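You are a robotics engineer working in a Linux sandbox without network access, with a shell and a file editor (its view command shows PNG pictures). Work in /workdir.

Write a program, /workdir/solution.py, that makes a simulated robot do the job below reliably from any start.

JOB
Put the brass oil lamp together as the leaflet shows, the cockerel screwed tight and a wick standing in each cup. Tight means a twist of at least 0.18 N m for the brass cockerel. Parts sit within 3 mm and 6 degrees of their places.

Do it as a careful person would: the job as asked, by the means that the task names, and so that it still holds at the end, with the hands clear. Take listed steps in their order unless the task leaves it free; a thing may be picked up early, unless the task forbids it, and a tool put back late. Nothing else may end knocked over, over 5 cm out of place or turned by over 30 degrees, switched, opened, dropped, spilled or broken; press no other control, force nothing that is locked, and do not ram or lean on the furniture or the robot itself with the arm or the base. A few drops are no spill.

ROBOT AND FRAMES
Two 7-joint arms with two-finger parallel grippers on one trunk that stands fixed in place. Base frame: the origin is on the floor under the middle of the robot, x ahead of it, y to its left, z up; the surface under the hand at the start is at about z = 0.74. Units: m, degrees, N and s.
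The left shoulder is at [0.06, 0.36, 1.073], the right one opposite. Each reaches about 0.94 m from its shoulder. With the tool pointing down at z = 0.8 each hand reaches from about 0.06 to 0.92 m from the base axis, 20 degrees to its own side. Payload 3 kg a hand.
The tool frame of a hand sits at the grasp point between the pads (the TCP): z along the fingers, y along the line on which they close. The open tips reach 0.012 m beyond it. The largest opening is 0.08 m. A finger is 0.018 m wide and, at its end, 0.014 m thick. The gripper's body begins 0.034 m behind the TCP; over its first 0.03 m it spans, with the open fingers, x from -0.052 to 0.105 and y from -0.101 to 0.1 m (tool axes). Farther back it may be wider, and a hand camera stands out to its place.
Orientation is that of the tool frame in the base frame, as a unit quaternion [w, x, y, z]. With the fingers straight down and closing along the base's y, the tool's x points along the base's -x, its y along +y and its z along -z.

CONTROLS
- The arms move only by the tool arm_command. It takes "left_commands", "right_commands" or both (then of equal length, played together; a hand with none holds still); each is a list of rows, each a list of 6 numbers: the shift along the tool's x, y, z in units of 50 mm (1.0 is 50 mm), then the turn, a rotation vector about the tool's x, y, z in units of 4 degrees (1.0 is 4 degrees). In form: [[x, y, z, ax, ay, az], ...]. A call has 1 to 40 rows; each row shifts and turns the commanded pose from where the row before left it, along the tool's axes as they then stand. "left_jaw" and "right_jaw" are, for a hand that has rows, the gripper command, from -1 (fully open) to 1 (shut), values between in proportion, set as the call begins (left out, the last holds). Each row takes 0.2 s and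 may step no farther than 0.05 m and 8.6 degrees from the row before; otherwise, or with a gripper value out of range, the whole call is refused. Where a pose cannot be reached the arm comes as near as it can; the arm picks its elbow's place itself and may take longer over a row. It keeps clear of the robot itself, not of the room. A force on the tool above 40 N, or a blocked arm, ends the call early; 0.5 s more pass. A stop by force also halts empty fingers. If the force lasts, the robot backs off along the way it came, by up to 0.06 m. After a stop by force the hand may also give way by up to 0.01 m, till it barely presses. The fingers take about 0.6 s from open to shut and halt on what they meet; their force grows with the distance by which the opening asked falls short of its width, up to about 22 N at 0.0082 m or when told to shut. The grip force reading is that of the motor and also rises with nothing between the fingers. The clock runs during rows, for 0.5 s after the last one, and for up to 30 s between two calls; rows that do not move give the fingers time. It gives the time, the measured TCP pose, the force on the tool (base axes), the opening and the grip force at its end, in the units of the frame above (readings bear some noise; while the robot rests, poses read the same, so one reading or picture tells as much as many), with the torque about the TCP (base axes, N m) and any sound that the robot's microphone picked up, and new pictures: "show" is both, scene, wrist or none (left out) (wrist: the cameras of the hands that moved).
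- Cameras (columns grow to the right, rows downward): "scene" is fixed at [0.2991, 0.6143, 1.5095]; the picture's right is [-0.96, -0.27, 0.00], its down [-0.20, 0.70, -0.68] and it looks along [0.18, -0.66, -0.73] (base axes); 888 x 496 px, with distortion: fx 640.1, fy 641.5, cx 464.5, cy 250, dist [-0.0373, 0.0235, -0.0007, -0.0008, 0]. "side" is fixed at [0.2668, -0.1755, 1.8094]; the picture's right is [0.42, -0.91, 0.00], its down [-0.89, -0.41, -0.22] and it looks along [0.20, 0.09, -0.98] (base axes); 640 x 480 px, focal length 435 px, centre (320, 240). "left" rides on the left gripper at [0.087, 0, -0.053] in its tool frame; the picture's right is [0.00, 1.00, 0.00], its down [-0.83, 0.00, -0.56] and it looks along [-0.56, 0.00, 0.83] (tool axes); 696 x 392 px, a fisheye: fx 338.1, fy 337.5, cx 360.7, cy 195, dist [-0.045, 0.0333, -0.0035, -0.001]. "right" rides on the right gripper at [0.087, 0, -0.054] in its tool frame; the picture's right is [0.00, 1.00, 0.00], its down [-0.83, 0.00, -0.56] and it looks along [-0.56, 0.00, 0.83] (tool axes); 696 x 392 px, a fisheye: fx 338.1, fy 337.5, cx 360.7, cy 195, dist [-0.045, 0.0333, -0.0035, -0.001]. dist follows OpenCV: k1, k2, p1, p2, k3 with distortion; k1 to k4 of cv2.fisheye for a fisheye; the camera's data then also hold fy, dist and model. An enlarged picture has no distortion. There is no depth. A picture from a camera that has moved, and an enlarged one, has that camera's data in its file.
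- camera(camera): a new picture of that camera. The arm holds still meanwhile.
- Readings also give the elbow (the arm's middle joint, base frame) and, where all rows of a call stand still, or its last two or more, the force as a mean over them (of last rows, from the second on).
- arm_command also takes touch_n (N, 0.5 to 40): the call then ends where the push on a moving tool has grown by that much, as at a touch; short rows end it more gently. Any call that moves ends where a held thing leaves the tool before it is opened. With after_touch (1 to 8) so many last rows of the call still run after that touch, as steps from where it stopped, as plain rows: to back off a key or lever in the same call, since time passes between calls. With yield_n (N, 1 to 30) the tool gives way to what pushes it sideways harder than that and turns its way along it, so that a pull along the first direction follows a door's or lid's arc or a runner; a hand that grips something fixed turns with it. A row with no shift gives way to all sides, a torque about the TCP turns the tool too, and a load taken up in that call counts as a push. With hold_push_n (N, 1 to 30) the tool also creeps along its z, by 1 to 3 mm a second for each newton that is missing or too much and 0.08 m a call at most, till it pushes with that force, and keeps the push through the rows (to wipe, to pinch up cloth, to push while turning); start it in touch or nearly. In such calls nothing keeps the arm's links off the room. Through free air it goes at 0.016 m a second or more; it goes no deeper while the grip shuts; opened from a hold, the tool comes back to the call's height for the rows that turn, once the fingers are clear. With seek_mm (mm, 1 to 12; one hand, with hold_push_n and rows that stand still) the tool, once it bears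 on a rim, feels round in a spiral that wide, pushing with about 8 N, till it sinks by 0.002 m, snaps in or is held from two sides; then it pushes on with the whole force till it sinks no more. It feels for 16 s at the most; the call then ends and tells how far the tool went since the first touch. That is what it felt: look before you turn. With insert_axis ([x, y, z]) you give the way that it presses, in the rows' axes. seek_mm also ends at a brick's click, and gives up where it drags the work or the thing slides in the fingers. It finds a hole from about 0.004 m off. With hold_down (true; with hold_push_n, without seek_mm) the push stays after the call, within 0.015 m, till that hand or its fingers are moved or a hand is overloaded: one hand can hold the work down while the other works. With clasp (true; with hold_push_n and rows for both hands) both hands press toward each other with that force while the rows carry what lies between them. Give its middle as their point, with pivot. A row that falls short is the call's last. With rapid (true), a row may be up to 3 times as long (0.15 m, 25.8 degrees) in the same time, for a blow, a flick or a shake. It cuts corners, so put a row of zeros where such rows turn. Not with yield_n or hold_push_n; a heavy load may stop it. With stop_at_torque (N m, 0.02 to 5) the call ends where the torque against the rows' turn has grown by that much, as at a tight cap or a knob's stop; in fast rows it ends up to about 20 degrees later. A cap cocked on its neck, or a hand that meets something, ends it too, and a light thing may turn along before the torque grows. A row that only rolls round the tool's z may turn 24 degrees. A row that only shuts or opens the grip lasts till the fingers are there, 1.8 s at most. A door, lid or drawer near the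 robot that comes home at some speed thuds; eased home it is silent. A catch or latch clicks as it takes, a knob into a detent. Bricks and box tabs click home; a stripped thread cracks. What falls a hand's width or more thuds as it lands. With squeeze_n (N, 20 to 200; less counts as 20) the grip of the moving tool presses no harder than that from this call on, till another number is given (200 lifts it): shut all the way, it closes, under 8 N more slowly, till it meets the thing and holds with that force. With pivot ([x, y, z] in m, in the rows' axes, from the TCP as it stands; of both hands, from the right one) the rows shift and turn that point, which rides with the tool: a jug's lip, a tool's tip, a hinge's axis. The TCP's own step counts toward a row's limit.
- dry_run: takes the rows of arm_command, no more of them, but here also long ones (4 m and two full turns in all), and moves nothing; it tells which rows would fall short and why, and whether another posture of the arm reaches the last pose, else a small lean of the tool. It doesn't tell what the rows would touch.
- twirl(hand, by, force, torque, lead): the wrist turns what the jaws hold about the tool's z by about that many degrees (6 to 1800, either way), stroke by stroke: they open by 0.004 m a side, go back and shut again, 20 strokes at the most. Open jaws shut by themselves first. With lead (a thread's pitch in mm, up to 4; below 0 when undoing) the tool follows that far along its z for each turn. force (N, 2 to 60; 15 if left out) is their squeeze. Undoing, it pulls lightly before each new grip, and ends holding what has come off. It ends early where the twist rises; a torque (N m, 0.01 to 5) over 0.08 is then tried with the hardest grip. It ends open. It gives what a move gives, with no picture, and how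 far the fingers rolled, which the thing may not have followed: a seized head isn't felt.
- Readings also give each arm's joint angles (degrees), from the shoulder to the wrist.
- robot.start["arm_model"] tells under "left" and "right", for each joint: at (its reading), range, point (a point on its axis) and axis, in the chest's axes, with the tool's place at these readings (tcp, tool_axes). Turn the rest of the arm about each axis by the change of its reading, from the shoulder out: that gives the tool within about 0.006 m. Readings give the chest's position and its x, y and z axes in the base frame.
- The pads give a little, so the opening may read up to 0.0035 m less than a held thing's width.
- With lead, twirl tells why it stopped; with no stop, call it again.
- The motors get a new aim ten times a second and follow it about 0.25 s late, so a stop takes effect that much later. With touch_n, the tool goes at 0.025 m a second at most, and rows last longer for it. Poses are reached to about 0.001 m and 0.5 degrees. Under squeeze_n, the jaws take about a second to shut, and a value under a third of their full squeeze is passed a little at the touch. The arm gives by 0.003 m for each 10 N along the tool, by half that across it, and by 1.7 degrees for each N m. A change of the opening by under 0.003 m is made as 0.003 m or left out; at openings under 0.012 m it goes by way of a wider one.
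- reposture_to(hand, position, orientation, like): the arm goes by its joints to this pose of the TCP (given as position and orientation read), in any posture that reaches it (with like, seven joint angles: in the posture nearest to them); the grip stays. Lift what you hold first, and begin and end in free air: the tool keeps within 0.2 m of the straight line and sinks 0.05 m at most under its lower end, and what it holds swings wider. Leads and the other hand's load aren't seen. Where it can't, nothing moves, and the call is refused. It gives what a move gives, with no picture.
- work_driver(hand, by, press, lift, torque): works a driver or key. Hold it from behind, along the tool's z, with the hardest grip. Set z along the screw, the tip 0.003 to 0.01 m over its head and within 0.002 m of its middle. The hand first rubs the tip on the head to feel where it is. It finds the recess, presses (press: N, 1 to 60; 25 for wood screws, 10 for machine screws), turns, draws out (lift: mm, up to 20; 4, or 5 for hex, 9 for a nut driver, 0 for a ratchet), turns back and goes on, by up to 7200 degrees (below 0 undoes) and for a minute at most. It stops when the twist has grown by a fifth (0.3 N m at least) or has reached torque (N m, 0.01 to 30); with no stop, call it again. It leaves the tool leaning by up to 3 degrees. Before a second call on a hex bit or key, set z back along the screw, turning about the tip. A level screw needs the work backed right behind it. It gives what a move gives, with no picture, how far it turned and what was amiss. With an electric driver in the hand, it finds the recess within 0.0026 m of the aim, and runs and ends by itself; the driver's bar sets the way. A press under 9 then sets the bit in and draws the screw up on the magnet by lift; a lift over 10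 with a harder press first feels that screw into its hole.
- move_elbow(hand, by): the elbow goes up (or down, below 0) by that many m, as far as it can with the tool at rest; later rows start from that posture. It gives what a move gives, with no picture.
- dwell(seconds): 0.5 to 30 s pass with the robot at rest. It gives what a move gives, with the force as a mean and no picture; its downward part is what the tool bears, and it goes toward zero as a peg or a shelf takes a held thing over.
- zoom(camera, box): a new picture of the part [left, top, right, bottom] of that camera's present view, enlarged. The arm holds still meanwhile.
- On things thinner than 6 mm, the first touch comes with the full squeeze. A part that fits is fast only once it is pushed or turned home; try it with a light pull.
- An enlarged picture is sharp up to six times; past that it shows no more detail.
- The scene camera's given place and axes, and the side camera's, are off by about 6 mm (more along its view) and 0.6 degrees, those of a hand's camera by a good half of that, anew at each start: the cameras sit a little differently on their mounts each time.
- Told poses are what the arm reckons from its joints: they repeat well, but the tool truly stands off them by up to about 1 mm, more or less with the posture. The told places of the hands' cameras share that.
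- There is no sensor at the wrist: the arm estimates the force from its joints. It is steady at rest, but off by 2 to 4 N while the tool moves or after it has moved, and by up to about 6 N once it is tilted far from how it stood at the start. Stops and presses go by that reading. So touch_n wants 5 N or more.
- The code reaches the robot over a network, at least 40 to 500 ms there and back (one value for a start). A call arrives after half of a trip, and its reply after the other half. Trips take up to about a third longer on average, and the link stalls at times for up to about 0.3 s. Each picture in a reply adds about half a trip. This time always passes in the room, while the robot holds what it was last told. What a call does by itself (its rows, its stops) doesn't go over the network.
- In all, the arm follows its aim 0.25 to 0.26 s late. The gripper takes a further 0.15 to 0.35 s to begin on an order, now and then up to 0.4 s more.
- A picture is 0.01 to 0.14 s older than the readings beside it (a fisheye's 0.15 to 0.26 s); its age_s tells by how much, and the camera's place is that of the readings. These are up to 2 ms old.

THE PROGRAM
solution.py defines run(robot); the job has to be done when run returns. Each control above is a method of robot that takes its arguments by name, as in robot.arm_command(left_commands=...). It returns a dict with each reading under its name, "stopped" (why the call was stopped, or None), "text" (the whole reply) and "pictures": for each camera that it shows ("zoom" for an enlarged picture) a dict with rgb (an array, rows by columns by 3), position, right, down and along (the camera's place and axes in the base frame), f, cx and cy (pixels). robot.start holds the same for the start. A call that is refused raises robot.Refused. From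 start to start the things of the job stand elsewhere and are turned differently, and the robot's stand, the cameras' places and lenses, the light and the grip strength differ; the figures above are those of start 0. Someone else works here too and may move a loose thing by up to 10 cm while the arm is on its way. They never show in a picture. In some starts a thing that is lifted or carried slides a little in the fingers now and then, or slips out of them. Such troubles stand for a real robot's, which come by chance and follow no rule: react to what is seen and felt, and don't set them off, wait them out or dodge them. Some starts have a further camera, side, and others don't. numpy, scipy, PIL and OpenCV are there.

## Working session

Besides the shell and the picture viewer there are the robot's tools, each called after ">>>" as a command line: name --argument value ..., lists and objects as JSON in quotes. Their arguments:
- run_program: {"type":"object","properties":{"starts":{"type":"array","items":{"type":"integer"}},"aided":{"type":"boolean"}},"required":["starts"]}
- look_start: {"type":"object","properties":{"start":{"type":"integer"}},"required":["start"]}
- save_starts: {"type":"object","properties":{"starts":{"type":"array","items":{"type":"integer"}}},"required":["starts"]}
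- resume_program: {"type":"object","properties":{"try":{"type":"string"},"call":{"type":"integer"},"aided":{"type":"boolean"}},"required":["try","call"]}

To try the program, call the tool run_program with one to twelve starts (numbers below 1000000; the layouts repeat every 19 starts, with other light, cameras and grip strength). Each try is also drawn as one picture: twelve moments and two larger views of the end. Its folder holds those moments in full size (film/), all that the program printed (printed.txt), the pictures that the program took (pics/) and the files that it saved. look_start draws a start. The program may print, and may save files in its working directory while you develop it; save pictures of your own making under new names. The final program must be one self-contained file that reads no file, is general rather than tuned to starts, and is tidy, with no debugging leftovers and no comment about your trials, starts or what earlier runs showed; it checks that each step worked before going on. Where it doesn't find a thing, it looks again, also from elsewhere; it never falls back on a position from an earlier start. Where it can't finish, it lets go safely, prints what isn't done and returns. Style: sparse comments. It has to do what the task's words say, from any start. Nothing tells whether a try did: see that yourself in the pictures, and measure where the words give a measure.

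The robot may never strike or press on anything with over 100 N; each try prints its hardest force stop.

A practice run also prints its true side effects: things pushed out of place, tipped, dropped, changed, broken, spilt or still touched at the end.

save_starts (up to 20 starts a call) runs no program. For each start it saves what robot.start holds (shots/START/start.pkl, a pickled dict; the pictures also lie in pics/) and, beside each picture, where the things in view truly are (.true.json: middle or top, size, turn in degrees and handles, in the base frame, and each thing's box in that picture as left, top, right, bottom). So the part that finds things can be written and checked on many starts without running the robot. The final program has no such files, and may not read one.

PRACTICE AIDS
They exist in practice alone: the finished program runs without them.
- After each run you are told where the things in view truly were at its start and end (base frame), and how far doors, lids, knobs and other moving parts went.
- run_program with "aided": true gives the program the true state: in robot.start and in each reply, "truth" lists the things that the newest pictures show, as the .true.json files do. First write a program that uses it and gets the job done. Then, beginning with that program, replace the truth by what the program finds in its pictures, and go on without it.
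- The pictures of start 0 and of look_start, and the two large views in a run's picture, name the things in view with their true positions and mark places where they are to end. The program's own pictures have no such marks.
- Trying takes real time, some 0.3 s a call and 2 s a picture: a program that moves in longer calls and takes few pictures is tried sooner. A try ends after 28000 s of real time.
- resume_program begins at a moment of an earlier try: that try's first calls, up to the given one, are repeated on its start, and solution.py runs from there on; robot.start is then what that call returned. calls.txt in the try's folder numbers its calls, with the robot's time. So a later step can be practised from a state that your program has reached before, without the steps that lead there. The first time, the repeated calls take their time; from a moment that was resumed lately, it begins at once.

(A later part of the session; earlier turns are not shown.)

```bash
cd /workdir; cat src/i_handling.py
```

```text
# ---------------------------------------------------------------- taking and setting down

PITCH, THREAD = 0.00125, 0.0076
STOP_TORQUE, FIRM_TORQUE, TIGHT_TORQUE, PRIED = 0.32, 0.5, 0.27, 0.0015


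def seated(tool, held, point):
    """The tool moved so that what it holds stands upright at the point."""
    if lean(tool @ held) > 3:
        tool = twist([0, 0, 0, *unit(np.cross((tool @ held)[:3, 2], UP)) * np.radians(lean(tool @ held))]) @ tool
    return shifted(tool, point - (tool @ held)[:3, 3])


class Handler:
    def __init__(self, arms, bench):
        self.arms, self.bench, self.planner = arms, bench, bench.planner
        self.slack = []  # torque readings while the cockerel still turns freely

    def grasp(self, hand, part, tool):
        arms, top = self.arms, corners_of(part.shape)[:, 2].max()
        above = shifted(tool, np.clip(top + 0.003 - lowest(tool), 0.015, 0.04) * UP)
        arms.go(hand, above)
        if not self.bench.still_there(hand, part):
            raise Setback(f"the {part.kind} has moved")
        if not arms.reach(hand, above, tool):
            raise Setback(f"something is in the way of the {part.kind}")
        arms.jaws(hand, 0)
        if abs(arms.gap(hand) - hold_on(part)[1]) > 0.003:
            raise Setback(f"the fingers did not close on the {part.kind}")

    def release(self, hand):
        arms = self.arms
        arms.jaws(hand, arms.gap(hand) + 0.018)
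        arms.loads.pop(hand, None)
        arms.go(hand, *approach(arms.tool(hand))[::-1])

    def take(self, way):
        """Lifts the part; False if it stands so far from the plan that it needs a new one."""
        arms, hand, part = self.arms, way.hand, way.source.part
        arms.travel(hand, approach(way.take)[0], opening_for(part))
        seen = self.bench.sight_loose(hand, part)
        turn = wrap(bearing((inv(part.pose) @ seen.pose)[:, 0]), 360 if part.lying else SYMMETRY.get(part.kind, 360))
        tool = frame(seen.pose[:3, 3], z=turn) @ shifted(way.take, -part.pose[:3, 3])
        as_planned = alike(seen.rest, part.rest, 0.002, 4) and abs(turn) < 25
        part.pose, part.rest = seen.pose, seen.rest
        ease, planned_ease = (self.planner.ease(hand, way.source, pose) for pose in (tool, way.take))
        if not as_planned or ease < 0.5 * planned_ease:
            return False
        self.grasp(hand, part, tool)
        arms.loads[hand] = Part(part.kind, inv(arms.tool(hand)) @ part.pose @ part.rest)
        self.bench.loose.remove(part)
        arms.go(hand, *approach(tool)[::-1])
        self.check_grip(hand)
        return True

    def check_grip(self, hand):
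        if self.arms.gap(hand) < 0.002:
            raise Setback(f"the {self.arms.loads[hand].kind} has slipped out")

    def sight_load(self, hand):
        """Sees how far the load has slid down between the pads, or else swung or twisted; False if it cannot tell."""
        self.check_grip(hand)
        arms, load = self.arms, self.arms.loads[hand]
        view = arms.zoom(hand, placed(load.shape, arms.tool(hand)), 0.01)
        tool, shape = arms.tool(hand), SHAPES[load.kind]
        screens = placed(fingers(arms.gap(hand)), tool)
        slid, score = locate(view, shape, lambda x: shifted(tool @ frame((0, x[1], 0)) @ load.pose, x[0] * UP),
                             (0.005, 0.001), [np.arange(-0.014, 0.003, 0.001), span(0.001, 0.001)], screens)
        fits = [locate(view, shape, lambda x: tool @ frame((x[0], x[3], x[1]), y=x[2]) @ inv(tool) @ slid,
                       (0.005, 0.005, 8, 0.001), [span(0.007, 0.001)] * 2 + [span(18, 3)], screens)]
        if max(score, fits[0][1]) < 0.55:
            fits.append(locate(view, shape, lambda x: tool @ frame(x[:2:-1], z=x[0], y=x[1], x=x[2]) @ load.pose,
                               [8] * 3 + [0.005] * 3, [span(15, 3)] * 3 + [np.arange(0, 0.012, 0.003)], screens, 1.5))
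        other, other_score = max(fits, key=lambda fit: fit[1])
        if max(score, other_score) < SEEN:
            return False
        # A small shift along the line of sight is within the camera's error, the more so for a small thing.
        same = alike(slid, other, *((0.01, 14) if load.kind == "wick" else (0.0035, 3.5)))
        moved = other_score > score + 0.15 and (score < 0.3 or not same)
        load.pose = inv(tool) @ (other if moved else slid)
        return True

    def lower(self, hand, tool, clear, within, seek=False):
        """Straight down to the pose from that high over it; with `seek` it feels for the hole at a touch."""
        arms, above, kind = self.arms, shifted(tool, clear * UP), self.arms.loads[hand].kind
        arms.go(hand, above)
        arrived = arms.reach(hand, above, tool, within=within)
        if not arrived and seek:
            arms.play({hand: [STILL]}, hold_push_n=8, seek_mm=4, insert_axis=(-UP @ arms.tool(hand)[:3, :3]).tolist())
            left = arms.tool(hand)[2, 3] - tool[2, 3]
            arrived = left < within or arms.reach(hand, shifted(arms.tool(hand), -left * UP), within=within)
        self.check_grip(hand)
        if not arrived:
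            arms.go(hand, shifted(arms.tool(hand), (above - arms.tool(hand))[2, 3] * UP))
            raise Setback(f"the {kind} does not go down")

    def stand(self, hand, leave):
        """Lowers the load on the table and lets go."""
        arms, load = self.arms, self.arms.loads[hand]
        arms.travel(hand, approach(leave)[0])
        planned = lean(leave @ load.pose)
        self.sight_load(hand)
        if lean(leave @ load.pose) > max(planned + 6, 12):
            raise Setback(f"the {load.kind} has swung in the fingers")
        bottom = min(corners_of(placed(load.shape, leave))[:, 2].min(), lowest(leave) - 0.001)
        self.lower(hand, shifted(leave, (TABLE + 0.0005 - bottom) * UP), 0.025, 0.02)
        pose = arms.tool(hand) @ load.pose
        self.release(hand)
        upright = Part(load.kind, frame((*pose[:2, 3], TABLE), z=bearing(pose[:, 0])))
        self.bench.loose.append(upright if lean(pose) < RIGHTS_ITSELF else lying_at(load.kind, pose))

    def fit(self, hand, goal, leave):
        """Puts the load in its place on the lamp."""
        arms, bench, load = self.arms, self.bench, self.arms.loads[hand]
        arms.travel(hand, approach(leave)[0])
        if not self.sight_load(hand):
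            raise Setback(f"the {load.kind} has shifted in the fingers")
        point = bench.seat(hand, goal) + 0.0005 * UP
        if goal.place == COCKEREL:
            point[2] = TABLE + STACK["cockerel"] + THREAD
        tool = seated(leave, load.pose, point)
        if load.kind in STACK:
            tool[2, 3] = max(tool[2, 3], ROD_GRIP_FLOOR)
        if self.planner.ease(hand, goal, tool) < 0.3 * self.planner.ease(hand, goal, leave):
            raise Setback(f"the {load.kind} hangs too far askew")
        if load.kind in STACK:
            self.lower(hand, tool, ROD_TIP + 0.004 - (tool @ load.pose)[2, 3], 0.002, seek=True)
        else:
            self.lower(hand, tool, 0.015, 0.007 if load.kind == "cup" else 0.003)
        bench.lamp.fitted.add(goal.place)
        if goal.place == COCKEREL:
            bench.lamp.tight, bench.lamp.thread_left = False, THREAD
            del arms.loads[hand]
            self.screw(hand, Posture(hand, leave).yaw, 1)
        self.release(hand)
        bench.confirm(hand, goal.place)

    def centre_wick(self, hand, place, leave):
        """Lifts a wick that stands off the middle of its cup, and sets it right."""
        arms, bench = self.arms, self.bench
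        planned = bench.lamp.part(place).pose
        arms.travel(hand, approach(leave)[0], opening_for(bench.lamp.part(place)))
        bench.judge(place, None)
        wick = bench.examine(hand, place)
        if wick is None:
            raise Setback("the wick is not as it was seen")
        take, leave = (shifted(leave, (part.pose - planned)[:3, 3]) for part in (wick, bench.lamp.part(place)))
        self.grasp(hand, wick, take)
        arms.go(hand, shifted(take, 0.003 * UP))
        arms.reach(hand, shifted(leave, 0.003 * UP), shifted(leave, 0.0005 * UP))
        self.release(hand)
        bench.confirm(hand, place)

    def screw_on(self, hand, place, leave):
        """Takes the cockerel on the rod anew, after a fresh look, for some more turns."""
        arms, bench, first_yaw = self.arms, self.bench, Posture(hand, leave).yaw
        arms.travel(hand, approach(leave)[0], 0.07)
        if not (bench.judge(place, bench.examine(hand, place)) and bench.fit_lamp(hand, 0.005, AS_IT_IS)):
            raise Setback("the cockerel is not as it was seen")
        yaw = first_yaw + 4 - (first_yaw + 4 - bearing(bench.lamp.part(place).pose[:, 0])) % 180
        arms.go(hand, *approach(self.on_cockerel(yaw)))
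        if not arms.reach(hand, self.on_cockerel(yaw)):
            raise Setback("something is in the way of the cockerel")
        arms.jaws(hand, 0)
        self.screw(hand, first_yaw, 6)
        self.release(hand)
        bench.confirm(hand, place)
        if bench.lamp.tight:
            bench.sight_lamp()

    def on_cockerel(self, yaw):
        return tool_at(self.bench.lamp.part(COCKEREL).pose[:3, 3] + HOLD["cockerel"][0] * UP, yaw)

    def screw(self, hand, first_yaw, strokes):
        """Up to that many half turns about the rod, with a new grip for each."""
        arms, lamp = self.arms, self.bench.lamp
        for stroke in range(strokes):
            if stroke:
                regrip = self.on_cockerel(yaw_of(arms.tool(hand)) + 180)
                arms.jaws(hand, 0.07)
                arms.play({hand: [[0, 0, 0, 0, 0, -5]] * 9})
                arms.go(hand, regrip)
                arms.jaws(hand, 0)
            if abs(arms.gap(hand) - HOLD["cockerel"][1]) > 0.004:
                raise Setback("the fingers lost the cockerel")
            options = {"hold_push_n": 5} if stroke == 0 or lamp.thread_left > THREAD - PITCH else {}
            for _ in range(6):
                left = Posture(hand, arms.tool(hand)).yaw - first_yaw + 180
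                if left < 8:
                    break
                pace = 8 if lamp.thread_left > PITCH * 0.75 else 4
                if self.turn(hand, left, pace, stop_at_torque=STOP_TORQUE, **options):
                    self.slack.append(arms.torque(hand))
                elif self.tighten(hand):
                    # The reading drifts; its drop as the jaws open is the twist that they passed on.
                    twisting = arms.torque(hand)
                    arms.jaws(hand, 0.03)
                    lamp.tight, lamp.thread_left = twisting - arms.torque(hand) > TIGHT_TORQUE, 0.0
                    return
        if lamp.thread_left < -1.5 * THREAD:
            lamp.thread_left = THREAD
            raise Setback("the cockerel does not come tight")

    def turn(self, hand, degrees, pace, **options):
        arms, lamp = self.arms, self.bench.lamp
        start, axis = arms.tool(hand), lamp.pose[:3, 3]
        poses = [frame(axis - turn / 360 * PITCH * UP, z=-turn) @ shifted(start, -axis)
                 for turn in np.linspace(0, degrees, int(np.ceil(degrees / pace)) + 1)]
        through = arms.play({hand: rows_through(poses)}, **options)
        lamp.thread_left -= (Posture(hand, start).yaw - Posture(hand, arms.tool(hand)).yaw) / 360 * PITCH
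        return through

    def tighten(self, hand):
        """Turns on in small steps; True once the twist is well over the slack one, or pries the jaws apart."""
        arms, slack = self.arms, np.median(self.slack or [0.15])
        for _ in range(10):
            if not self.turn(hand, 2.5, 1.25):
                raise Setback(arms.now["stopped"])
            if arms.torque(hand) - slack > FIRM_TORQUE or arms.gap(hand) > HOLD["cockerel"][1] + PRIED:
                return True
        return False

    def move_foot(self, hand, take, spot):
        """Carries the foot by its rod, just clear of the table."""
        arms, bench = self.arms, self.bench
        planned = bench.lamp.pose[:3, 3].copy()
        arms.travel(hand, approach(take)[0], opening_for(bench.lamp.part(FOOT)))
        if not bench.fit_lamp(hand, 0.008, AS_IT_IS):
            raise Setback("the foot has moved")
        take, leave = shifted(take, bench.lamp.pose[:3, 3] - planned), shifted(take, spot - planned)
        self.grasp(hand, bench.lamp.part(FOOT), take)
        arms.go(hand, shifted(take, 0.012 * UP))
        arrived = arms.reach(hand, shifted(leave, 0.008 * UP), within=0.005, touch=15)
        arms.reach(hand, shifted(arms.tool(hand), (take - arms.tool(hand))[2, 3] * UP))
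        bench.lamp.pose[:2, 3] += (arms.tool(hand) - take)[:2, 3]
        self.release(hand)
        if not (arrived and bench.fit_lamp(hand, 0.008, AS_IT_IS)):
            raise Setback("the foot did not get to its place")

    def draw_out(self, hand, source, take, shift):
        """Pinches a loose part anyhow and draws it along, just clear of the table."""
        arms, part = self.arms, source.part
        arms.travel(hand, approach(take)[0], source.opening)
        take = shifted(take, (self.bench.sight_loose(hand, part).pose - part.pose)[:3, 3])
        arms.go(hand, approach(take)[1])
        if not arms.reach(hand, take):
            raise Setback(f"something is in the way of the {part.kind}")
        arms.jaws(hand, 0)
        arms.reach(hand, shifted(take, 0.003 * UP), shifted(take, shift + 0.002 * UP))
        part.pose[:2, 3] += (arms.tool(hand) - take)[:2, 3]
        arms.jaws(hand, source.opening)
        arms.go(hand, *approach(arms.tool(hand))[::-1])

    def withdraw(self):
        """Opens hands that carry nothing, brings both up and points their fingers down."""
        arms = self.arms
        for hand in HANDS:
            if hand in arms.loads:
                arms.play({hand: [STILL] * 4}, 0)
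            if arms.gap(hand) < 0.002:
                arms.loads.pop(hand, None)
            if hand not in arms.loads and arms.gap(hand) < 0.065:
                arms.jaws(hand, arms.gap(hand) + 0.014)
            if arms.tool(hand)[2, 3] < LOOKOUT - 0.005:
                hover, above = approach(arms.tool(hand))
                arms.play({hand: arms.rows(hand, [above, hover, overhead(hand, hover)])})
            high = arms.tool(hand)
            if high[2, 3] > LOOKOUT - 0.02 and lean(high @ FLIP) > 26:
                arms.play({hand: arms.rows(hand, [tool_at(high[:3, 3], yaw_of(high))])})
            if not arms.reaches(hand, [PARKED[hand]]):
                arms.unwind(hand)
```

```bash
cd /workdir; cat src/j_job.py
```

```text
# ---------------------------------------------------------------- the job

MOST_STEPS, MOST_SETBACKS = 120, 20


class Job:
    def __init__(self, robot):
        self.arms = Arms(robot)
        self.bench = Bench(self.arms)
        self.planner = self.bench.planner
        self.handler = Handler(self.arms, self.bench)
        self.surveyed, self.sited, self.set_aside = False, False, False
        self.tried, self.setbacks, self.upset = None, 0, False

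    def station(self, part, lamp_shape, without=(), yaws=None):
        others = [piece for other in self.bench.loose if other not in (part, *without) for piece in other.shape]
        return Station(part, self.planner.room, others + lamp_shape, yaws)

    def access(self, part, lamp_shape, without=()):
        return max(self.planner.access(self.station(part, lamp_shape, without), any_grips(part)))

    def goals(self, kind, lamp):
        return [station_on(lamp, place, self.planner.room) for place in range(len(PLACES))
                if PLACES[place][0] == kind and place not in lamp.fitted]

    def free_spots(self, part, site):
        """Points of the table where the part could stand, away from the lamp's way to its site; the best come first."""
        planner, spots = self.planner, []
        here, there = self.bench.lamp.pose[:3, 3], site.pose[:3, 3]
        for spot in planner.spots(part.radius + 0.02, 0.03):
            room = min(off_line(spot, here, there)[0] - 0.11, planner.clearance(spot, spot) - 0.03,
                       *[norm(spot - p.pose[:3, 3]) - p.radius - 0.06 * p.fallen
                         for p in self.bench.loose if p is not part])
            if room - part.radius > 0.02:
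                spots.append((norm(spot[:2] - (0.45, 0)) - 2 * min(room - part.radius, 0.05), spot))
        return [spot for _, spot in sorted(spots, key=lambda pair: pair[0])]

    def resting(self, part, spot, rest=UPRIGHT, yaws=ALL_ROUND):
        return self.station(Part(part.kind, frame(spot), rest), self.bench.lamp.shape(), [part], yaws)

    def way_aside(self, part, site):
        """A way to a spot from which the part can later be fitted, with the lesser ease of the two moves."""
        if part.fallen:
            return self.way_up(part, site)
        source, goals, grips = self.station(part, self.bench.lamp.shape()), self.goals(part.kind, site), any_grips(part)
        limit = min(max(self.planner.access(source, grips)), 0.8)
        standing_then = site.finished() if part.kind not in ("bulbous stem", "crown") else site.shape()
        best = None
        for spot in self.free_spots(part, site)[:40 * (limit > 0)]:
            later = self.station(Part(part.kind, frame(spot)), standing_then, [part], ALL_ROUND)
            onward = [way for goal in goals if (way := self.planner.way(later, goal, FITTING_GRIPS[part.kind]))]
            if not onward:
                continue
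            flat = [yaw_of(onward[0].take) + turn for turn in (0, 180, -15, 165, 15, 195)]
            goal = self.resting(part, spot, yaws=flat if part.kind == "cockerel" else ALL_ROUND)
            if way := self.planner.way(source, goal, grips):
                eases = [step.ease for step in onward]
                way.ease = min(way.ease, (max(eases) + sum(eases) / len(goals)) / 2)
                best = way if best is None or way.ease > best.ease else best
                if best.ease >= limit:
                    break
        return best

    def way_up(self, part, site):
        """A way that stands a fallen part up or turns it well over; failing that, one to where there is room for it."""
        planner, source, grips = self.planner, self.station(part, self.bench.lamp.shape()), any_grips(part)
        turning = [(grip, rest) for grip in grips
                   if lean(rest := most_upright(part.kind, grip)) < max(RIGHTS_ITSELF, lean(part.rest) - 78)]
        spots = self.free_spots(part, site)[:25]
        for grip, rest in turning:
            for spot in spots if max(planner.access(source, [grip])) > 0.25 else []:
                way = planner.way(source, self.resting(part, spot, rest), [grip])
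                if way and way.ease > 0.4:
                    return way
        for spot in spots if turning else []:
            later = self.resting(part, spot, part.rest)
            yaws = [yaw for yaw in ALL_ROUND
                    if any(planner.ease(hand, later, later.tool(turning[0][0], yaw), 0.6) for hand in HANDS)]
            way = yaws and planner.way(source, self.resting(part, spot, part.rest, yaws), grips)
            if way:
                return way

    def within_reach(self, hand, station, tool):
        sweep = [tool @ frame(z=turn) for turn in range(60, station.sweep + 1, 60)]
        self.arms.make_way(hand)
        if self.arms.reaches(hand, [approach(tool)[0], tool, *sweep]):
            return True
        self.planner.barred.append((hand, tool))
        return False

    def follow(self, way):
        """Carries a part along the way; False if the plan has to be made again first."""
        if not all(self.within_reach(way.hand, *end) for end in ((way.source, way.take), (way.goal, way.leave))):
            return False
        self.tried = way.hand, way.take
        if not self.handler.take(way):
            return False
        self.tried = way.hand, way.leave
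        if way.goal.place is None:
            self.handler.stand(way.hand, way.leave)
        else:
            self.handler.fit(way.hand, way.goal, way.leave)
        self.tried = None
        self.surveyed &= not way.source.part.fallen
        return True

    def site_at(self, spot, wanted, leaving):
        """The lamp at the spot, if it can be built there and its rod leaves the parts near it within reach."""
        site = self.planner.lamp_at(spot, wanted)
        near = [p for p in self.bench.loose if p not in leaving and norm(p.pose[:3, 3] - spot) < 0.22]
        if site and all(self.access(p, site.shape(), leaving) >= min(wanted, 0.7 * self.access(p, [])) for p in near):
            return site

    def choose_site(self):
        """Leaves the foot where it is if the lamp can be built there, else clears a way and moves it."""
        bench, planner = self.bench, self.planner
        here = bench.lamp.pose[:3, 3].copy()
        site = self.site_at(here, 0.3, [])
        if site:
            bench.lamp.pose[:3, :3], self.sited = site.pose[:3, :3], True
            return

        def in_way(spot):
            return [part for part in bench.loose
                    if off_line(part.pose[:3, 3], here, spot)[0] < RADIUS["foot"] + part.radius + 0.012]

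        spots = [spot for spot in planner.spots(0.08, 0.03)
                 if planner.clearance(spot, spot) > 0.17 and planner.clearance(here, spot) > 0.07
                 and max(norm((spot - shoulder)[:2]) for shoulder in SHOULDER.values()) < 0.74 and spot[0] > 0.4]
        for spot in sorted(spots, key=lambda s: norm(s - here) + sum(0.05 + p.radius for p in in_way(s)))[:25]:
            site = self.site_at(spot, 0.55, in_way(spot))
            grip = site and self.foot_grip(spot)
            if grip and all(self.access(p, bench.lamp.shape()) for p in in_way(spot)):
                for part in in_way(spot):
                    self.clear_away(part, site)
                self.tried = grip
                self.handler.move_foot(*grip, spot)
                bench.lamp.pose[:3, :3], self.sited = site.pose[:3, :3], True
                return
        site = planner.lamp_at(here, LEAST_EASE)
        if site is None:
            raise Setback("there is no room to build the lamp")
        bench.lamp.pose[:3, :3], self.sited = site.pose[:3, :3], True

    def foot_grip(self, spot):
        foot = self.bench.lamp.part(FOOT)
        source, goal = self.station(foot, []), self.station(Part("foot", frame(spot)), [])
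        grips = []
        for hand, grip in itertools.product(HANDS, FITTING_GRIPS["foot"]):
            ease, take = self.planner.stance(hand, source, grip)
            if ease:
                leave = shifted(take, spot - foot.pose[:3, 3])
                grips.append((min(ease, self.planner.ease(hand, goal, leave)), hand, take))
        ease, *grip = max(grips, key=lambda entry: entry[0], default=(0,))
        return grip if ease > FAIR_EASE else None

    def clear_away(self, part, site):
        for _ in range(6):
            way = self.way_aside(part, site)
            if way is None:
                break
            if self.follow(way):
                return
        raise Setback(f"the {part.kind} cannot be moved out of the way")

    def make_room(self):
        """Moves the parts that the crown would put out of reach."""
        lamp = self.bench.lamp
        for part in [p for p in self.bench.loose if p.kind != "crown" and apart(p.pose, lamp.pose) < 0.25]:
            later = self.access(part, lamp.finished())
            if later < FAIR_EASE and (way := self.way_aside(part, lamp)) and way.ease > 1.3 * later:
                self.clear_away(part, lamp)
        self.set_aside = True

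    def fit_next(self):
        lamp = self.bench.lamp
        kind = PLACES[lamp.open_places()[0]][0]
        parts = [part for part in self.bench.loose if part.kind == kind]
        if not parts:
            raise Setback(f"no {kind} is in sight")
        sources = [self.station(part, lamp.shape()) for part in parts if not part.fallen]
        way = sources and self.planner.best_way(sources, self.goals(kind, lamp))
        for part in parts:
            if not way or way.ease < FAIR_EASE:
                detour = self.way_aside(part, lamp)
                way = detour if detour and (not way or detour.ease > 1.5 * way.ease) else way
        if way:
            self.follow(way)
        elif not any(self.unblock(part) or self.draw_out(part) for part in parts):
            self.planner.barred.clear()
            raise Setback(f"no hand can bring the {kind} to its place")

    def unblock(self, part):
        """Takes away a neighbour that keeps the hands off the part; False if that would not help."""
        lamp = self.bench.lamp
        near = [p for p in self.bench.loose if p is not part and apart(p.pose, part.pose) < 0.13
                and sum(p.kind == other.kind and overlap(p, other) for other in self.bench.doubted) < 2]
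        if self.access(part, lamp.shape(), near) < self.access(part, lamp.shape()) + 0.2:
            return False
        for other in sorted(near, key=lambda p: apart(p.pose, part.pose) - self.access(part, lamp.shape(), [p])):
            if way := self.way_aside(other, lamp):
                self.follow(way)
                return True
        return False

    def draw_out(self, part):
        """Draws a part that no proper grip gets at into the open; False if that cannot be done."""
        planner, source = self.planner, self.station(part, self.bench.lamp.shape())
        source.opening, out = min(2 * part.radius + 0.016, 0.08), planner.room.way_out(part.pose[:3, 3])
        # The map errs on the safe side, and the last stretch is gone by touch.
        source.fixed = source.fixed - 0.007 * out
        tools = [(hand, shifted(source.tool(grip, 0), 0.003 * out))
                 for grip in rough_grips(part, source.opening) for hand in HANDS]
        tools = sorted(tools, key=lambda pair: -planner.ease(pair[0], source, pair[1], LEAST_EASE))[:6]
        shifts = [spot - part.pose[:3, 3] for spot in self.free_spots(part, self.bench.lamp)]
        for shift in sorted((shift for shift in shifts if norm(shift) > 0.04), key=norm)[:20]:
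            for hand, take in tools:
                clear = all(planner.ease(hand, source, shifted(take, share * shift), LEAST_EASE)
                            for share in np.linspace(0, 1, 6))
                if clear and self.within_reach(hand, source, take):
                    self.tried, self.surveyed, self.setbacks = (hand, take), False, self.setbacks + 1
                    self.handler.draw_out(hand, source, take, shift)
                    return True
        return False

    def work_on(self, place, action):
        """Brings the hand that suits best to bear on a part that is on the lamp."""
        goal = station_on(self.bench.lamp, place, self.planner.room)
        grips = FITTING_GRIPS[goal.part.kind]
        ease, tool, hand = max(((*self.planner.stance(hand, goal, grip), hand) for grip in grips for hand in HANDS),
                               key=lambda stance: stance[0])
        if not ease:
            self.planner.barred.clear()
            raise Setback(f"no hand can get at the {goal.part.kind}")
        if self.within_reach(hand, goal, tool):
            self.tried = hand, tool
            action(hand, place, tool)
            self.tried = None

    def set_down(self, hand):
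        """Stands what the hand carries on a free spot of the table."""
        load = self.arms.loads[hand]
        grip, part = inv(load.pose), Part(load.kind, frame())
        rest = most_upright(load.kind, grip)
        for wanted, spot in itertools.product((FAIR_EASE, 0), self.free_spots(part, self.bench.lamp)):
            goal = self.resting(part, spot, rest)
            ease, leave = self.planner.stance(hand, goal, grip)
            if ease > wanted and self.within_reach(hand, goal, leave):
                self.tried = hand, leave
                return self.handler.stand(hand, leave)
        self.planner.barred.clear()
        raise Setback(f"there is no room to set the {load.kind} down")

    def inspect(self):
        """Looks the finished lamp over from above; False if a wick needs setting right."""
        bench = self.bench
        hand = next(bench.tour(bench.lamp.pose[:3, 3] + 0.12 * UP, (32, 20)))
        for place in sorted(bench.lamp.fitted)[:-len(RINGS) - 1:-1]:
            bench.confirm(hand, place)
        return not bench.lamp.off_centre

    def take_stock(self):
        self.bench.take_stock()
        self.surveyed = True
        if CROWN not in self.bench.lamp.fitted:
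            self.sited = self.set_aside = False

    def advance(self):
        """Does the next thing; True once the lamp is finished and checked."""
        lamp = self.bench.lamp
        if self.arms.loads:
            self.set_down(*self.arms.loads)
        elif not self.surveyed:
            self.take_stock()
        elif not self.sited:
            self.choose_site()
        elif lamp.open_places() == [CROWN] and not self.set_aside:
            self.make_room()
        elif COCKEREL in lamp.fitted and not lamp.tight:
            self.work_on(COCKEREL, self.handler.screw_on)
        elif lamp.off_centre:
            self.work_on(min(lamp.off_centre), self.handler.centre_wick)
        elif lamp.open_places():
            self.fit_next()
        else:
            return self.inspect()
        return False

    def retire(self):
        if self.arms.loads:
            self.set_down(*self.arms.loads)
        for hand in HANDS:
            self.arms.park(hand)
        return True

    def attempt(self, step):
        """The step's result, or None at a setback, from which the hands draw back before the next step."""
        upset, self.upset, self.tried = self.upset, False, None
        try:
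            if upset:
                self.handler.withdraw()
            return step()
        except Exception as setback:
            print(f"Setback: {setback}.")
            self.planner.barred += [self.tried] * bool(self.tried)
            self.surveyed, self.upset, self.setbacks = False, True, self.setbacks + 1


def run(robot):
    job, done = Job(robot), False
    for _ in range(MOST_STEPS):
        done = job.attempt(job.advance)
        if done or job.setbacks >= MOST_SETBACKS:
            break
    for _ in range(5):
        if job.attempt(job.retire):
            break
    if not done:
        lamp = job.bench.lamp
        left = [kind for place, (kind, _) in enumerate(PLACES) if place not in lamp.fitted]
        print("Not done:", ", ".join(left + ["tightening"] * (not lamp.tight)) or "the last check")
```

```bash
cd /workdir/dev; cat edge.py; cat t139.py; cat tail.py; cat mk.sh mkdrop.sh build.sh; ls; ls ../runs | tail -40
```

```text
"""parts that came to rest against the leaflet: is there a first move?"""
import sys,re,collections; sys.path.insert(0,'/workdir/dev')
from mock import *
import lamp as L
CASES=[('cup',UPRIGHT),('cup',FALLEN['cup'][2]),('cup',FALLEN['cup'][0]),('wick',FALLEN['wick'][0]),('wick',UPRIGHT),('ribbed stem',FALLEN['ribbed stem'][0]),('bulbous stem',FALLEN['bulbous stem'][0]),('cockerel',FALLEN['cockerel'][0])]
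def room(run,new):
    R_=Surroundings.__new__(Surroundings);vars(R_).update(pickle.load(open(f'/tmp/room_{run}.pkl','rb')) if new else pickle.load(open(f'/workdir/runs/{run}/state.pkl','rb'))[2]);return R_
def setup(run,ci,new,seed=0):
    kind,rest=CASES[ci];rng=np.random.default_rng(ci*1000+int(run[9:])+seed*77777)
    m=re.search(r'take ribbed.*place 3 \((\S+) (\S+) ',open(f'/workdir/runs/{run}/log.txt').read());at=np.array([float(m[1]),float(m[2]),TABLE])
    Rm=room(run,0);H=Rm.heights;row=int((at[0]-.1)/.005)
    cols=[j for j in range(90,215) if (H[row:190,j]>.25).any() and H[row,j]==0 and np.argmax(H[row:,j]>0)+row<165 and H[row+np.argmax(H[row:,j]>0)+8,j]>.07]
    if len(cols)<30: return None
    front=np.array([row+np.argmax(H[row:,j]>0) for j in cols])*.005+.1;ys=np.array(cols)*.005-.75
    k,c=np.polyfit(ys,front,1);ok=abs(front-k*ys-c)<.012;k,c=np.polyfit(ys[ok],front[ok],1);y=rng.uniform(ys[ok].min()+.01,ys[ok].max()-.01)
    p=Part(kind,frame((0,y,TABLE),z=rng.uniform(0,360) if ci!=1 else rng.uniform(130,230)),rest);P=corners_of(p.shape)
    p.pose[0,3]=np.min(k*P[:,1]+c+(P[:,2]-TABLE)*.34-P[:,0])
    if apart(p.pose,frame(at))<.066+p.radius: return None
    job=Job(R);b=job.bench;job.planner.room=room(run,new);b.loose=[p]
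    b.lamp=Lamp(frame(at,z=rng.uniform(0,72)))
    b.lamp.fitted=set(range([q for q,(kk,_) in enumerate(PLACES) if kk==kind][0]+(2 if kind in('cup','wick') else 0)))
    job.arms.make_way=lambda h:None;job.arms.reaches=lambda *a:True
    return job,p
def trial(a):
    s=setup(*a)
    if not s: return None
    job,p=s;out=[];job.follow=lambda w:out.append('way');job.handler.draw_out=lambda *x:out.append('draw')
    if not job.draw_out(p): out.append('none')
    return a,out[0],apart(p.pose,job.bench.lamp.pose),p.pose[:2,3].round(2)
if __name__=='__main__':
    from multiprocessing import Pool
    runs=[f.split('/')[-2] for f in sorted(glob.glob('/workdir/runs/02[36]_start*/state.pkl'))]
    for new in map(int,sys.argv[1]):
        D=collections.defaultdict(list)
        with Pool(2) as P:
            for r in P.imap(trial,[(run,ci,new) for run in runs for ci in map(int,sys.argv[2] if len(sys.argv)>2 else range(8))]):
                if r: D[r[0][1]].append(r)
        for ci,rs in D.items(): print(new,CASES[ci][0],round(lean(CASES[ci][1])),dict(collections.Counter(r[1] for r in rs)),*[f"{r[0][0][9:]}:{r[2]:.2f}" for r in rs if r[1]=='none'],flush=True)
from show import *
import pickle
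lp,loose,room=pickle.load(open('/workdir/runs/026_start139/state.pkl','rb'))
R=Surroundings.__new__(Surroundings);vars(R).update(room)
F=max([F for F in fits('026_start139') if F[0]==333],key=lambda F:F[2])
own=F[3]@F[7][0][1]
part=lying_at('cup',own) 
print(part.pose[:3,3].round(3),'heading',round(bearing(part.pose[:,0])),'lean',lean(part.rest))
i,j=np.round(R.cell_of(part.pose[:3,3])[:2]).astype(int)
print('rows x from',.1+.005*(i-6),'cols y from',-.75+.005*(j-12))
for r in range(i-6,i+16): print('%.3f'%(.1+.005*r),' '.join('%2d'%(100*h) if h else ' .' for h in R.heights[r,j-12:j+13]))
P=Planner();P.room=R
lamp=Lamp(frame((.556,.043,TABLE),z=12));lamp.fitted=set(range(10))-{6}
S=Station(part,R,lamp.shape());S.opening=min(2*part.radius+.016,.08)
G=rough_grips(part,S.opening);print(len(G),'rough grips')
rows=[]
for g in G:
    for h in HANDS:
        T=S.tool(g,0);e=np.array(list(S.eases(h,T))).reshape(4,5)
        rows.append((e.min(),np.sort(e.min(0))[1],h,round(yaw_of(T)),round(np.degrees(np.arcsin(T[2,0]))),e.min(0).round(2),e[0].round(2)))
for r in sorted(rows,key=lambda r:(-r[0],-r[1]))[:8]: print(r[2:])


# ================================================================ DEV ONLY
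import time as _time, pickle as _pickle, traceback as _tb, sys as _sys
_LOG = open('log.txt', 'w'); _S = {'n': 0, 't': 0, 'truth': [], 'fits': [], 'known': [], 'set': [], 'job': None}
_NAME = {'lamp foot': 'foot', 'five-armed crown': 'crown', 'brass cockerel': 'cockerel', 'oil cup': 'cup', 'cotton wick': 'wick', 'bulbous stem': 'bulbous stem', 'ribbed stem': 'ribbed stem'}
def _log(*a): print(f"[{_S['n']} {_S['t']:.0f}s]", *a, file=_LOG, flush=True)
def _mm(v): return '(' + ' '.join('%.1f' % (x * 1000) for x in v) + ')'
def _p(T): return '(%.3f %.3f %.3f y%.0f t%.0f)' % (*T[:3, 3], yaw_of(T), np.degrees(np.arcsin(T[2, 0])))
def _near(kind, at):
    c = [t for t in _S['truth'] if _NAME.get(t['name']) == kind]
    if not c: return ''
    def base(t):
        p = np.array([*t['centre'][:2], t['foot_top_z'][0]])
        return p - 0.0065 * toward(t['yaw'] + 90) if kind == 'crown' else p
    t = min(c, key=lambda t: norm(base(t) - at))
    return f"err{_mm(at - base(t))} tilt{t['tilt']}"
class _Proxy:
    def __init__(s, r): s.r = r; s.start = r.start; s.Refused = r.Refused
    def __getattr__(s, name):
        def call(**kw):
            _S['n'] += 1
            out = getattr(s.r, name)(**kw)
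            _S['t'] = out.get('time', _S['t'])
            if name == 'move_elbow': _log('   elbow', kw['hand'], out[kw['hand'] + '_elbow'], out['stopped'] or '')
            if out.get('truth') and out.get('pictures'):
                _S['truth'] = out['truth']
                for t in out['truth']:
                    if t['name'] in _NAME and not any(k['name'] == t['name'] and norm(np.subtract(k['centre'], t['centre'])) < 0.003 and abs(k['tilt'] - t['tilt']) < 4 for k in _S['known']):
                        _S['known'].append(t)
                        if _S['n'] > 14 and (t['foot_top_z'][0] < 0.75 or (t['tilt'] > 4 and t['centre'][2] < 1.0)): _log('   TRUTH new', t['name'], t['centre'], 'tilt', t['tilt'], t['foot_top_z'])
            if name == 'arm_command':
                o = {k: v for k, v in kw.items() if 'commands' not in k and 'jaw' not in k}
                h = 'left' if 'left_commands' in kw else 'right'
                snd = [(k, v) for k, v in out.items() if 'sound' in k or 'hear' in k or 'micro' in k]
                if 'insert_axis' in o: del o['insert_axis']
                if out['stopped'] or 'seek_mm' in o or 'stop_at_torque' in o or snd:
                    _log('   arm', h, o, out[h + '_position'], 'F', out[h + '_ft_force'], 'Mz', out[h + '_moment'][2], 'gap', out[h + '_finger_gap'], (out['stopped'] or '').split('): ')[-1][:40], snd or '', [l for l in out['text'].split('\n') if 'seek' in l or 'felt' in l] if 'seek_mm' in o else '')
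            if name == 'dry_run' and 'fall short' in out['text']: _log('   dry', out['text'][:200])
            return out
        return call
def _kind(shape): return next((k for k, v in SHAPES.items() if len(v) == len(shape) and v[0][0] is shape[0][0]), 'lamp')
_locate = locate
def locate(view, shape, pose_of, spread, search, screens=(), blur_mm=0.8):
    pose, score = _locate(view, shape, pose_of, spread, search, screens, blur_mm)
    kind = _kind(shape)
    _S['fits'].append((_S['n'], kind, score, pose, pose_of(np.zeros(len(spread))), view.mount.copy(), [(_PIECES.index(p) if p in _PIECES else None, T) for p, T in screens], [(_PIECES.index(p), T) for p, T in shape]))
    return pose, score
_PIECES = list({id(p): p for v in SHAPES.values() for p, _ in v}.values())
_standing = standing
def standing(view, shape, pose, reach, screens=(), headings=None, depth_error=1e-5):
    t0 = _time.process_time(); out, score = _standing(view, shape, pose, reach, screens, headings, depth_error)
    kind = _kind(shape)
    _log(f"   fit {kind}{'' if lean(shape[0][1]) < 1 else '/%.0f' % lean(shape[0][1])} s={score:.2f} d{_mm((out - pose)[:2, 3])} turn {bearing((inv(pose) @ out)[:, 0]):.1f}", _near('foot' if kind == 'lamp' else kind, out[:3, 3]), '%.1fs' % (_time.process_time() - t0))
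    return out, score
def _wrap(cls, name, before=None, after=None):
    f = getattr(cls, name); static = isinstance(cls.__dict__[name], staticmethod)
    def g(*a, **k):
        if before: _log(name, before(*a, **k))
        t0 = _time.process_time(); out = f(*a, **k)
        if after: _log('  ', name, '->', after(out, *a, **k), '%.1fs' % (_time.process_time() - t0))
        return out
    setattr(cls, name, staticmethod(g) if static else g)
_wrap(Handler, 'take', lambda s, w: f"{w.source.part.kind} {w.hand} ease {w.ease:.2f} {_p(w.take)} -> place {w.goal.place} {_p(w.leave)}")
_wrap(Handler, 'grasp', None, lambda o, s, h, k, T: f"gap {s.arms.gap(h)} off{_mm((s.arms.tool(h) - T)[:3, 3])} grip {s.arms.now[h + '_grip_force']}")
_cl = Handler.sight_load
def _sight_load(s, h):
    l = s.arms.loads[h]; p0 = l.pose.copy(); n = len(_S['fits']); o = _cl(s, h); T = s.arms.tool(h)
    _log('   load', l.kind, o, f"took d{_mm((l.pose - p0)[:3, 3])} sw {mismatch(l.pose, p0)[1]:.1f} {_near(l.kind, (T @ l.pose)[:3, 3])}", *[f"| s={F[2]:.2f} d{_mm((inv(T) @ F[3] - p0)[:3, 3])} sw {mismatch(inv(T) @ F[3], p0)[1]:.1f}" for F in _S['fits'][n:]])
    return o
Handler.sight_load = _sight_load
_tu = Handler.turn
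def _turn(s, h, deg, per, **o):
    out = _tu(s, h, deg, per, **o)
    if not o: _S.setdefault('steps', []).append('%.2f/%.1f' % (s.arms.torque(h), s.arms.gap(h) * 1000))
    return out
Handler.turn = _turn
_ts = Bench.take_stock
def _take_stock(s):
    _ts(s)
    if not _S.get('dumped'): _S['dumped'] = 1; _pickle.dump((s.lamp.pose, [(p.kind, p.pose) for p in s.loose], vars(s.planner.room)), open('state.pkl', 'wb'))
Bench.take_stock = _take_stock
_in = Job.inspect
def _inspect(s):
    o = _in(s)
    if o:
        h = max(HANDS, key=lambda h: apart(s.arms.tool(h), PARKED[h])); s.arms.look(h); T = [t for t in _S['truth'] if t['name'] in _NAME]
        c = np.array(next((t['centre'] for t in T if t['name'] == 'brass cockerel'), [0, 0, 0])); f = np.array(next((t['centre'] for t in T if t['name'] == 'lamp foot'), s.bench.lamp.pose[:3, 3]))
        cups = [t for t in T if t['name'] == 'oil cup']; wicks = [t for t in T if t['name'] == 'cotton wick']
        _log('END', *[f"{t['name'][-4:]} z{t['foot_top_z'][0]} t{t['tilt']}" for t in T if t not in cups + wicks],
             '| cups', *[f"r{norm((t['centre'] - f)[:2]) * 1000:.0f} z{t['foot_top_z'][0]} t{t['tilt']}," for t in cups],
             '| wicks', *[f"d{min([norm(np.subtract(t['centre'], k['centre'])[:2]) for k in cups] or [0]) * 1000:.1f} z{t['foot_top_z'][0]} t{t['tilt']}," for t in wicks])
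    return o
Job.inspect = _inspect
_wrap(Bench, 'still_there', None, lambda o, s, h, p: f"{p.kind} s={_S['fits'][-1][2]:.2f} d{_mm(((inv(s.arms.tool(h)) @ (_S['fits'][-1][3] - p.pose)))[:3, 3])}")
_wrap(Handler, 'lower', None, lambda o, s, h, T, *a, **k: f"off{_mm((s.arms.tool(h) - T)[:3, 3])} F {s.arms.now[h + '_ft_force']} gap {s.arms.gap(h)}")
_wrap(Handler, 'tighten', None, lambda o, s, h: f"{o} slack {np.median(s.slack or [9]):.2f} left {s.bench.lamp.thread_left * 1000:.2f} " + ' '.join(_S.pop('steps')))
_ja = Arms.jaws
def _jaws(s, h, gap):
    before, g = s.torque(h), s.gap(h); _ja(s, h, gap)
    if gap and 0.007 < g < 0.016: _log('   opened', h, 'Mz %.2f -> %.2f' % (before, s.torque(h)), 'F', s.now[h + '_ft_force'])
Arms.jaws = _jaws
_wrap(Handler, 'centre_wick', lambda s, h, p, T: f"{h} {p} {_p(T)}")
_wrap(Handler, 'screw_on', lambda s, h, p, T: f"{h} {p} {_p(T)}")
_wrap(Handler, 'move_foot', lambda s, h, T, spot: f"{h} {_p(T)} -> {spot}")
_wrap(Bench, 'calibrate', None, lambda o, s, h: f"{h} {_mm(s.arms.mount[h][:3])} {np.degrees(s.arms.mount[h][3:]).round(2)} " + _near('foot', s.lamp.pose[:3, 3]))
_wrap(Bench, 'find_loose', None, lambda o, s, ov: f"missing {s.missing()} " + ' '.join(f"{p.kind[:3]}{'/%.0f' % lean(p.rest) if p.fallen else ''}:{p.strength:.2f}({p.pose[0, 3]:.3f},{p.pose[1, 3]:.3f})" for p in s.loose))
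_wrap(Bench, 'examine', None, lambda o, s, h, p: f"{p} {o and round(apart(o.pose, s.lamp.part(p).pose) * 1000, 1)}")
_wrap(Job, 'site_at', None, lambda o, s, spot, w, l: f"{spot.round(3)} {o and round(bearing(o.pose[:, 0]))}")
_wrap(Job, 'way_aside', None, lambda o, s, p, site: f"{p.kind} {p.pose[:2, 3].round(3)} {o and (round(o.ease, 2), o.goal.part.pose[:2, 3].round(2))}")
_wrap(Planner, 'best_way', None, lambda o, *a: o and round(o.ease, 2))
_wrap(Job, 'inspect', None, lambda o, s: _S.update(done=o) or o)
_wrap(Bench, 'close_look', None, lambda o, s, h, p, r: f"{p.kind} r{r} from {p.strength:.2f}/{lean(p.rest):.0f} ({p.pose[0, 3]:.3f},{p.pose[1, 3]:.3f}) " + (f"{o.strength:.2f}/{lean(o.rest):.0f} " if o else 'None ') + _near(p.kind, (o or p).pose[:3, 3]))
_wrap(Job, 'unblock', None, lambda o, s, p: f"{p.kind} {o}")
_wrap(Job, 'draw_out', None, lambda o, s, p: f"{p.kind} {o}")
_wrap(Handler, 'draw_out', lambda s, h, src, T, shift: f"{h} {_p(T)} {_mm(shift)}")
_wrap(Handler, 'stand', None, lambda o, s, h, T: f"{s.bench.loose[-1].pose[:2, 3].round(3)}")
_DROP = {}
_tk = Handler.take
def _take(s, way):
    ok = _tk(s, way); kind = way.source.part.kind
    if 'rng' not in _S: _S['rng'] = np.random.default_rng(int(abs(s.bench.lamp.pose[0, 3]) * 1e7))
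    rng = _S['rng']
    if ok and way.goal.place is not None and (kind, way.goal.place) not in _S.setdefault('dropped', []) and rng.random() < _DROP.get(kind, 0):
        _S['dropped'].append((kind, way.goal.place)); a, h = s.arms, way.hand
        T = shifted(a.tool(h), rng.uniform(-.04, .02) * UP)
        if kind != 'crown': T = tool_at(T[:3, 3], yaw_of(T), rng.uniform(-20, 30))
        a.play({h: a.rows(h, [T])})
        a.play({h: a.rows(h, [shifted(a.tool(h), .04 * UP)])}, 0.07); a.loads.pop(h)
        _log('DROPPED', kind, _p(T)); s.arms.play({h: [STILL] * 10}); raise Setback('dev drop ' + kind)
    return ok
Handler.take = _take
_gr = Handler.grasp
def _grasp(s, h, p, T):
    try: _gr(s, h, p, T)
    except Setback: _log('   grasp failed gap', s.arms.gap(h), 'off' + _mm((s.arms.tool(h) - T)[:3, 3]), 'low %.1f' % ((lowest(s.arms.tool(h)) - TABLE) * 1000)); raise
Handler.grasp = _grasp
def _init(s, *a):
    Exception.__init__(s, *a); _log('SETBACK', *a); _S['set'] += [a[0][:60]] * ('dev drop' not in a[0])
    if len(_S['set']) > _MAX_SETBACKS: raise SystemExit('too many setbacks')
Setback.__init__ = _init
_MAX_SETBACKS = 7
_at = Job.attempt
def _attempt(s, step):
    def g():
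        try: return step()
        except Setback: raise
        except Exception:
            _log('BUG', _tb.format_exc()[-900:]); _S['set'].append('bug')
            if len(_S['set']) > _MAX_SETBACKS: raise SystemExit('too many setbacks')
            raise
    return _at(s, g)
Job.attempt = _attempt
_wrap(Arms, 'unwind', lambda s, h: f"{h} {_p(s.tool(h))} {s.now[h + '_joint angles']}")
_run = run
def run(robot):
    try:
        _run(_Proxy(robot))
    except BaseException:
        _log(_tb.format_exc()[-900:]); print(_tb.format_exc()[-60:])
    _pickle.dump(_S['fits'], open('fits.pkl', 'wb'))
    print('DONE' if _S.get('done') else 'FAILED', _S['n'], 'calls', _S['t'], 's')
cd /workdir; sh dev/build.sh; cat dev/lamp.py dev/tail.py > solution.py; python3 -c "import ast;ast.parse(open('solution.py').read())"; python3 -m pyflakes dev/lamp.py 2>/dev/null
cd /workdir; sh dev/mk.sh; echo "_DROP.update($1); _MAX_SETBACKS = 7" >> solution.py
cd /workdir; cat src/[a-z]_*.py > ${1:-dev/lamp.py}
a.jpg
b.jpg
base.py
bend.py
build.sh
cal.py
closebench.py
collect.py
data.py
dbg.py
depth.py
ed.py
edge.py
empty.py
exp_elbow.py
final_024.py
hm.py
hough.py
lab.py
lab2.py
lamp.py
lamp_old.py
lay.png
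lay.py
lint.py
loadray.py
m_left0.jpg
m_left1.jpg
m_left2.jpg
m_right0.jpg
m_right1.jpg
m_right2.jpg
m_scene0.jpg
m_scene1.jpg
m_scene2.jpg
m_side0.jpg
m_side1.jpg
m_side2.jpg
mk.sh
mkdrop.sh
mkworld.py
mm.txt
mock.py
mockfall.py
mockmove.py
mont.py
mounts.pkl
moves.py
pics.py
resurvey.py
right.py
rooms.py
rooms2.py
sheet.py
show.py
sight.pkl
sinktest.py
solution_011.py
src_011
src_013
src_014
src_016pre
src_018
src_021
t1.py
t139.py
t2.py
t3.py
t4.py
t5.py
t6.py
t7.py
t8.py
t9.py
tail.py
tplan.py
tsurv.py
viz.py
wickgrip.py
wickstat.py
worlds
worlds.pkl
worlds.py
zfree.pkl
zfree.py
zfree2.py
021_start106
021_start107
022_start104
023_start108
023_start109
023_start110
023_start111
023_start112
023_start113
023_start114
023_start115
023_start116
023_start117
023_start118
023_start119
024_start120
024_start121
024_start122
024_start123
024_start124
024_start125
024_start126
024_start127
024_start128
024_start129
024_start130
024_start131
025_start126
026_start132
026_start133
026_start134
026_start135
026_start136
026_start137
026_start138
026_start139
026_start140
026_start141
026_start142
026_start143
```

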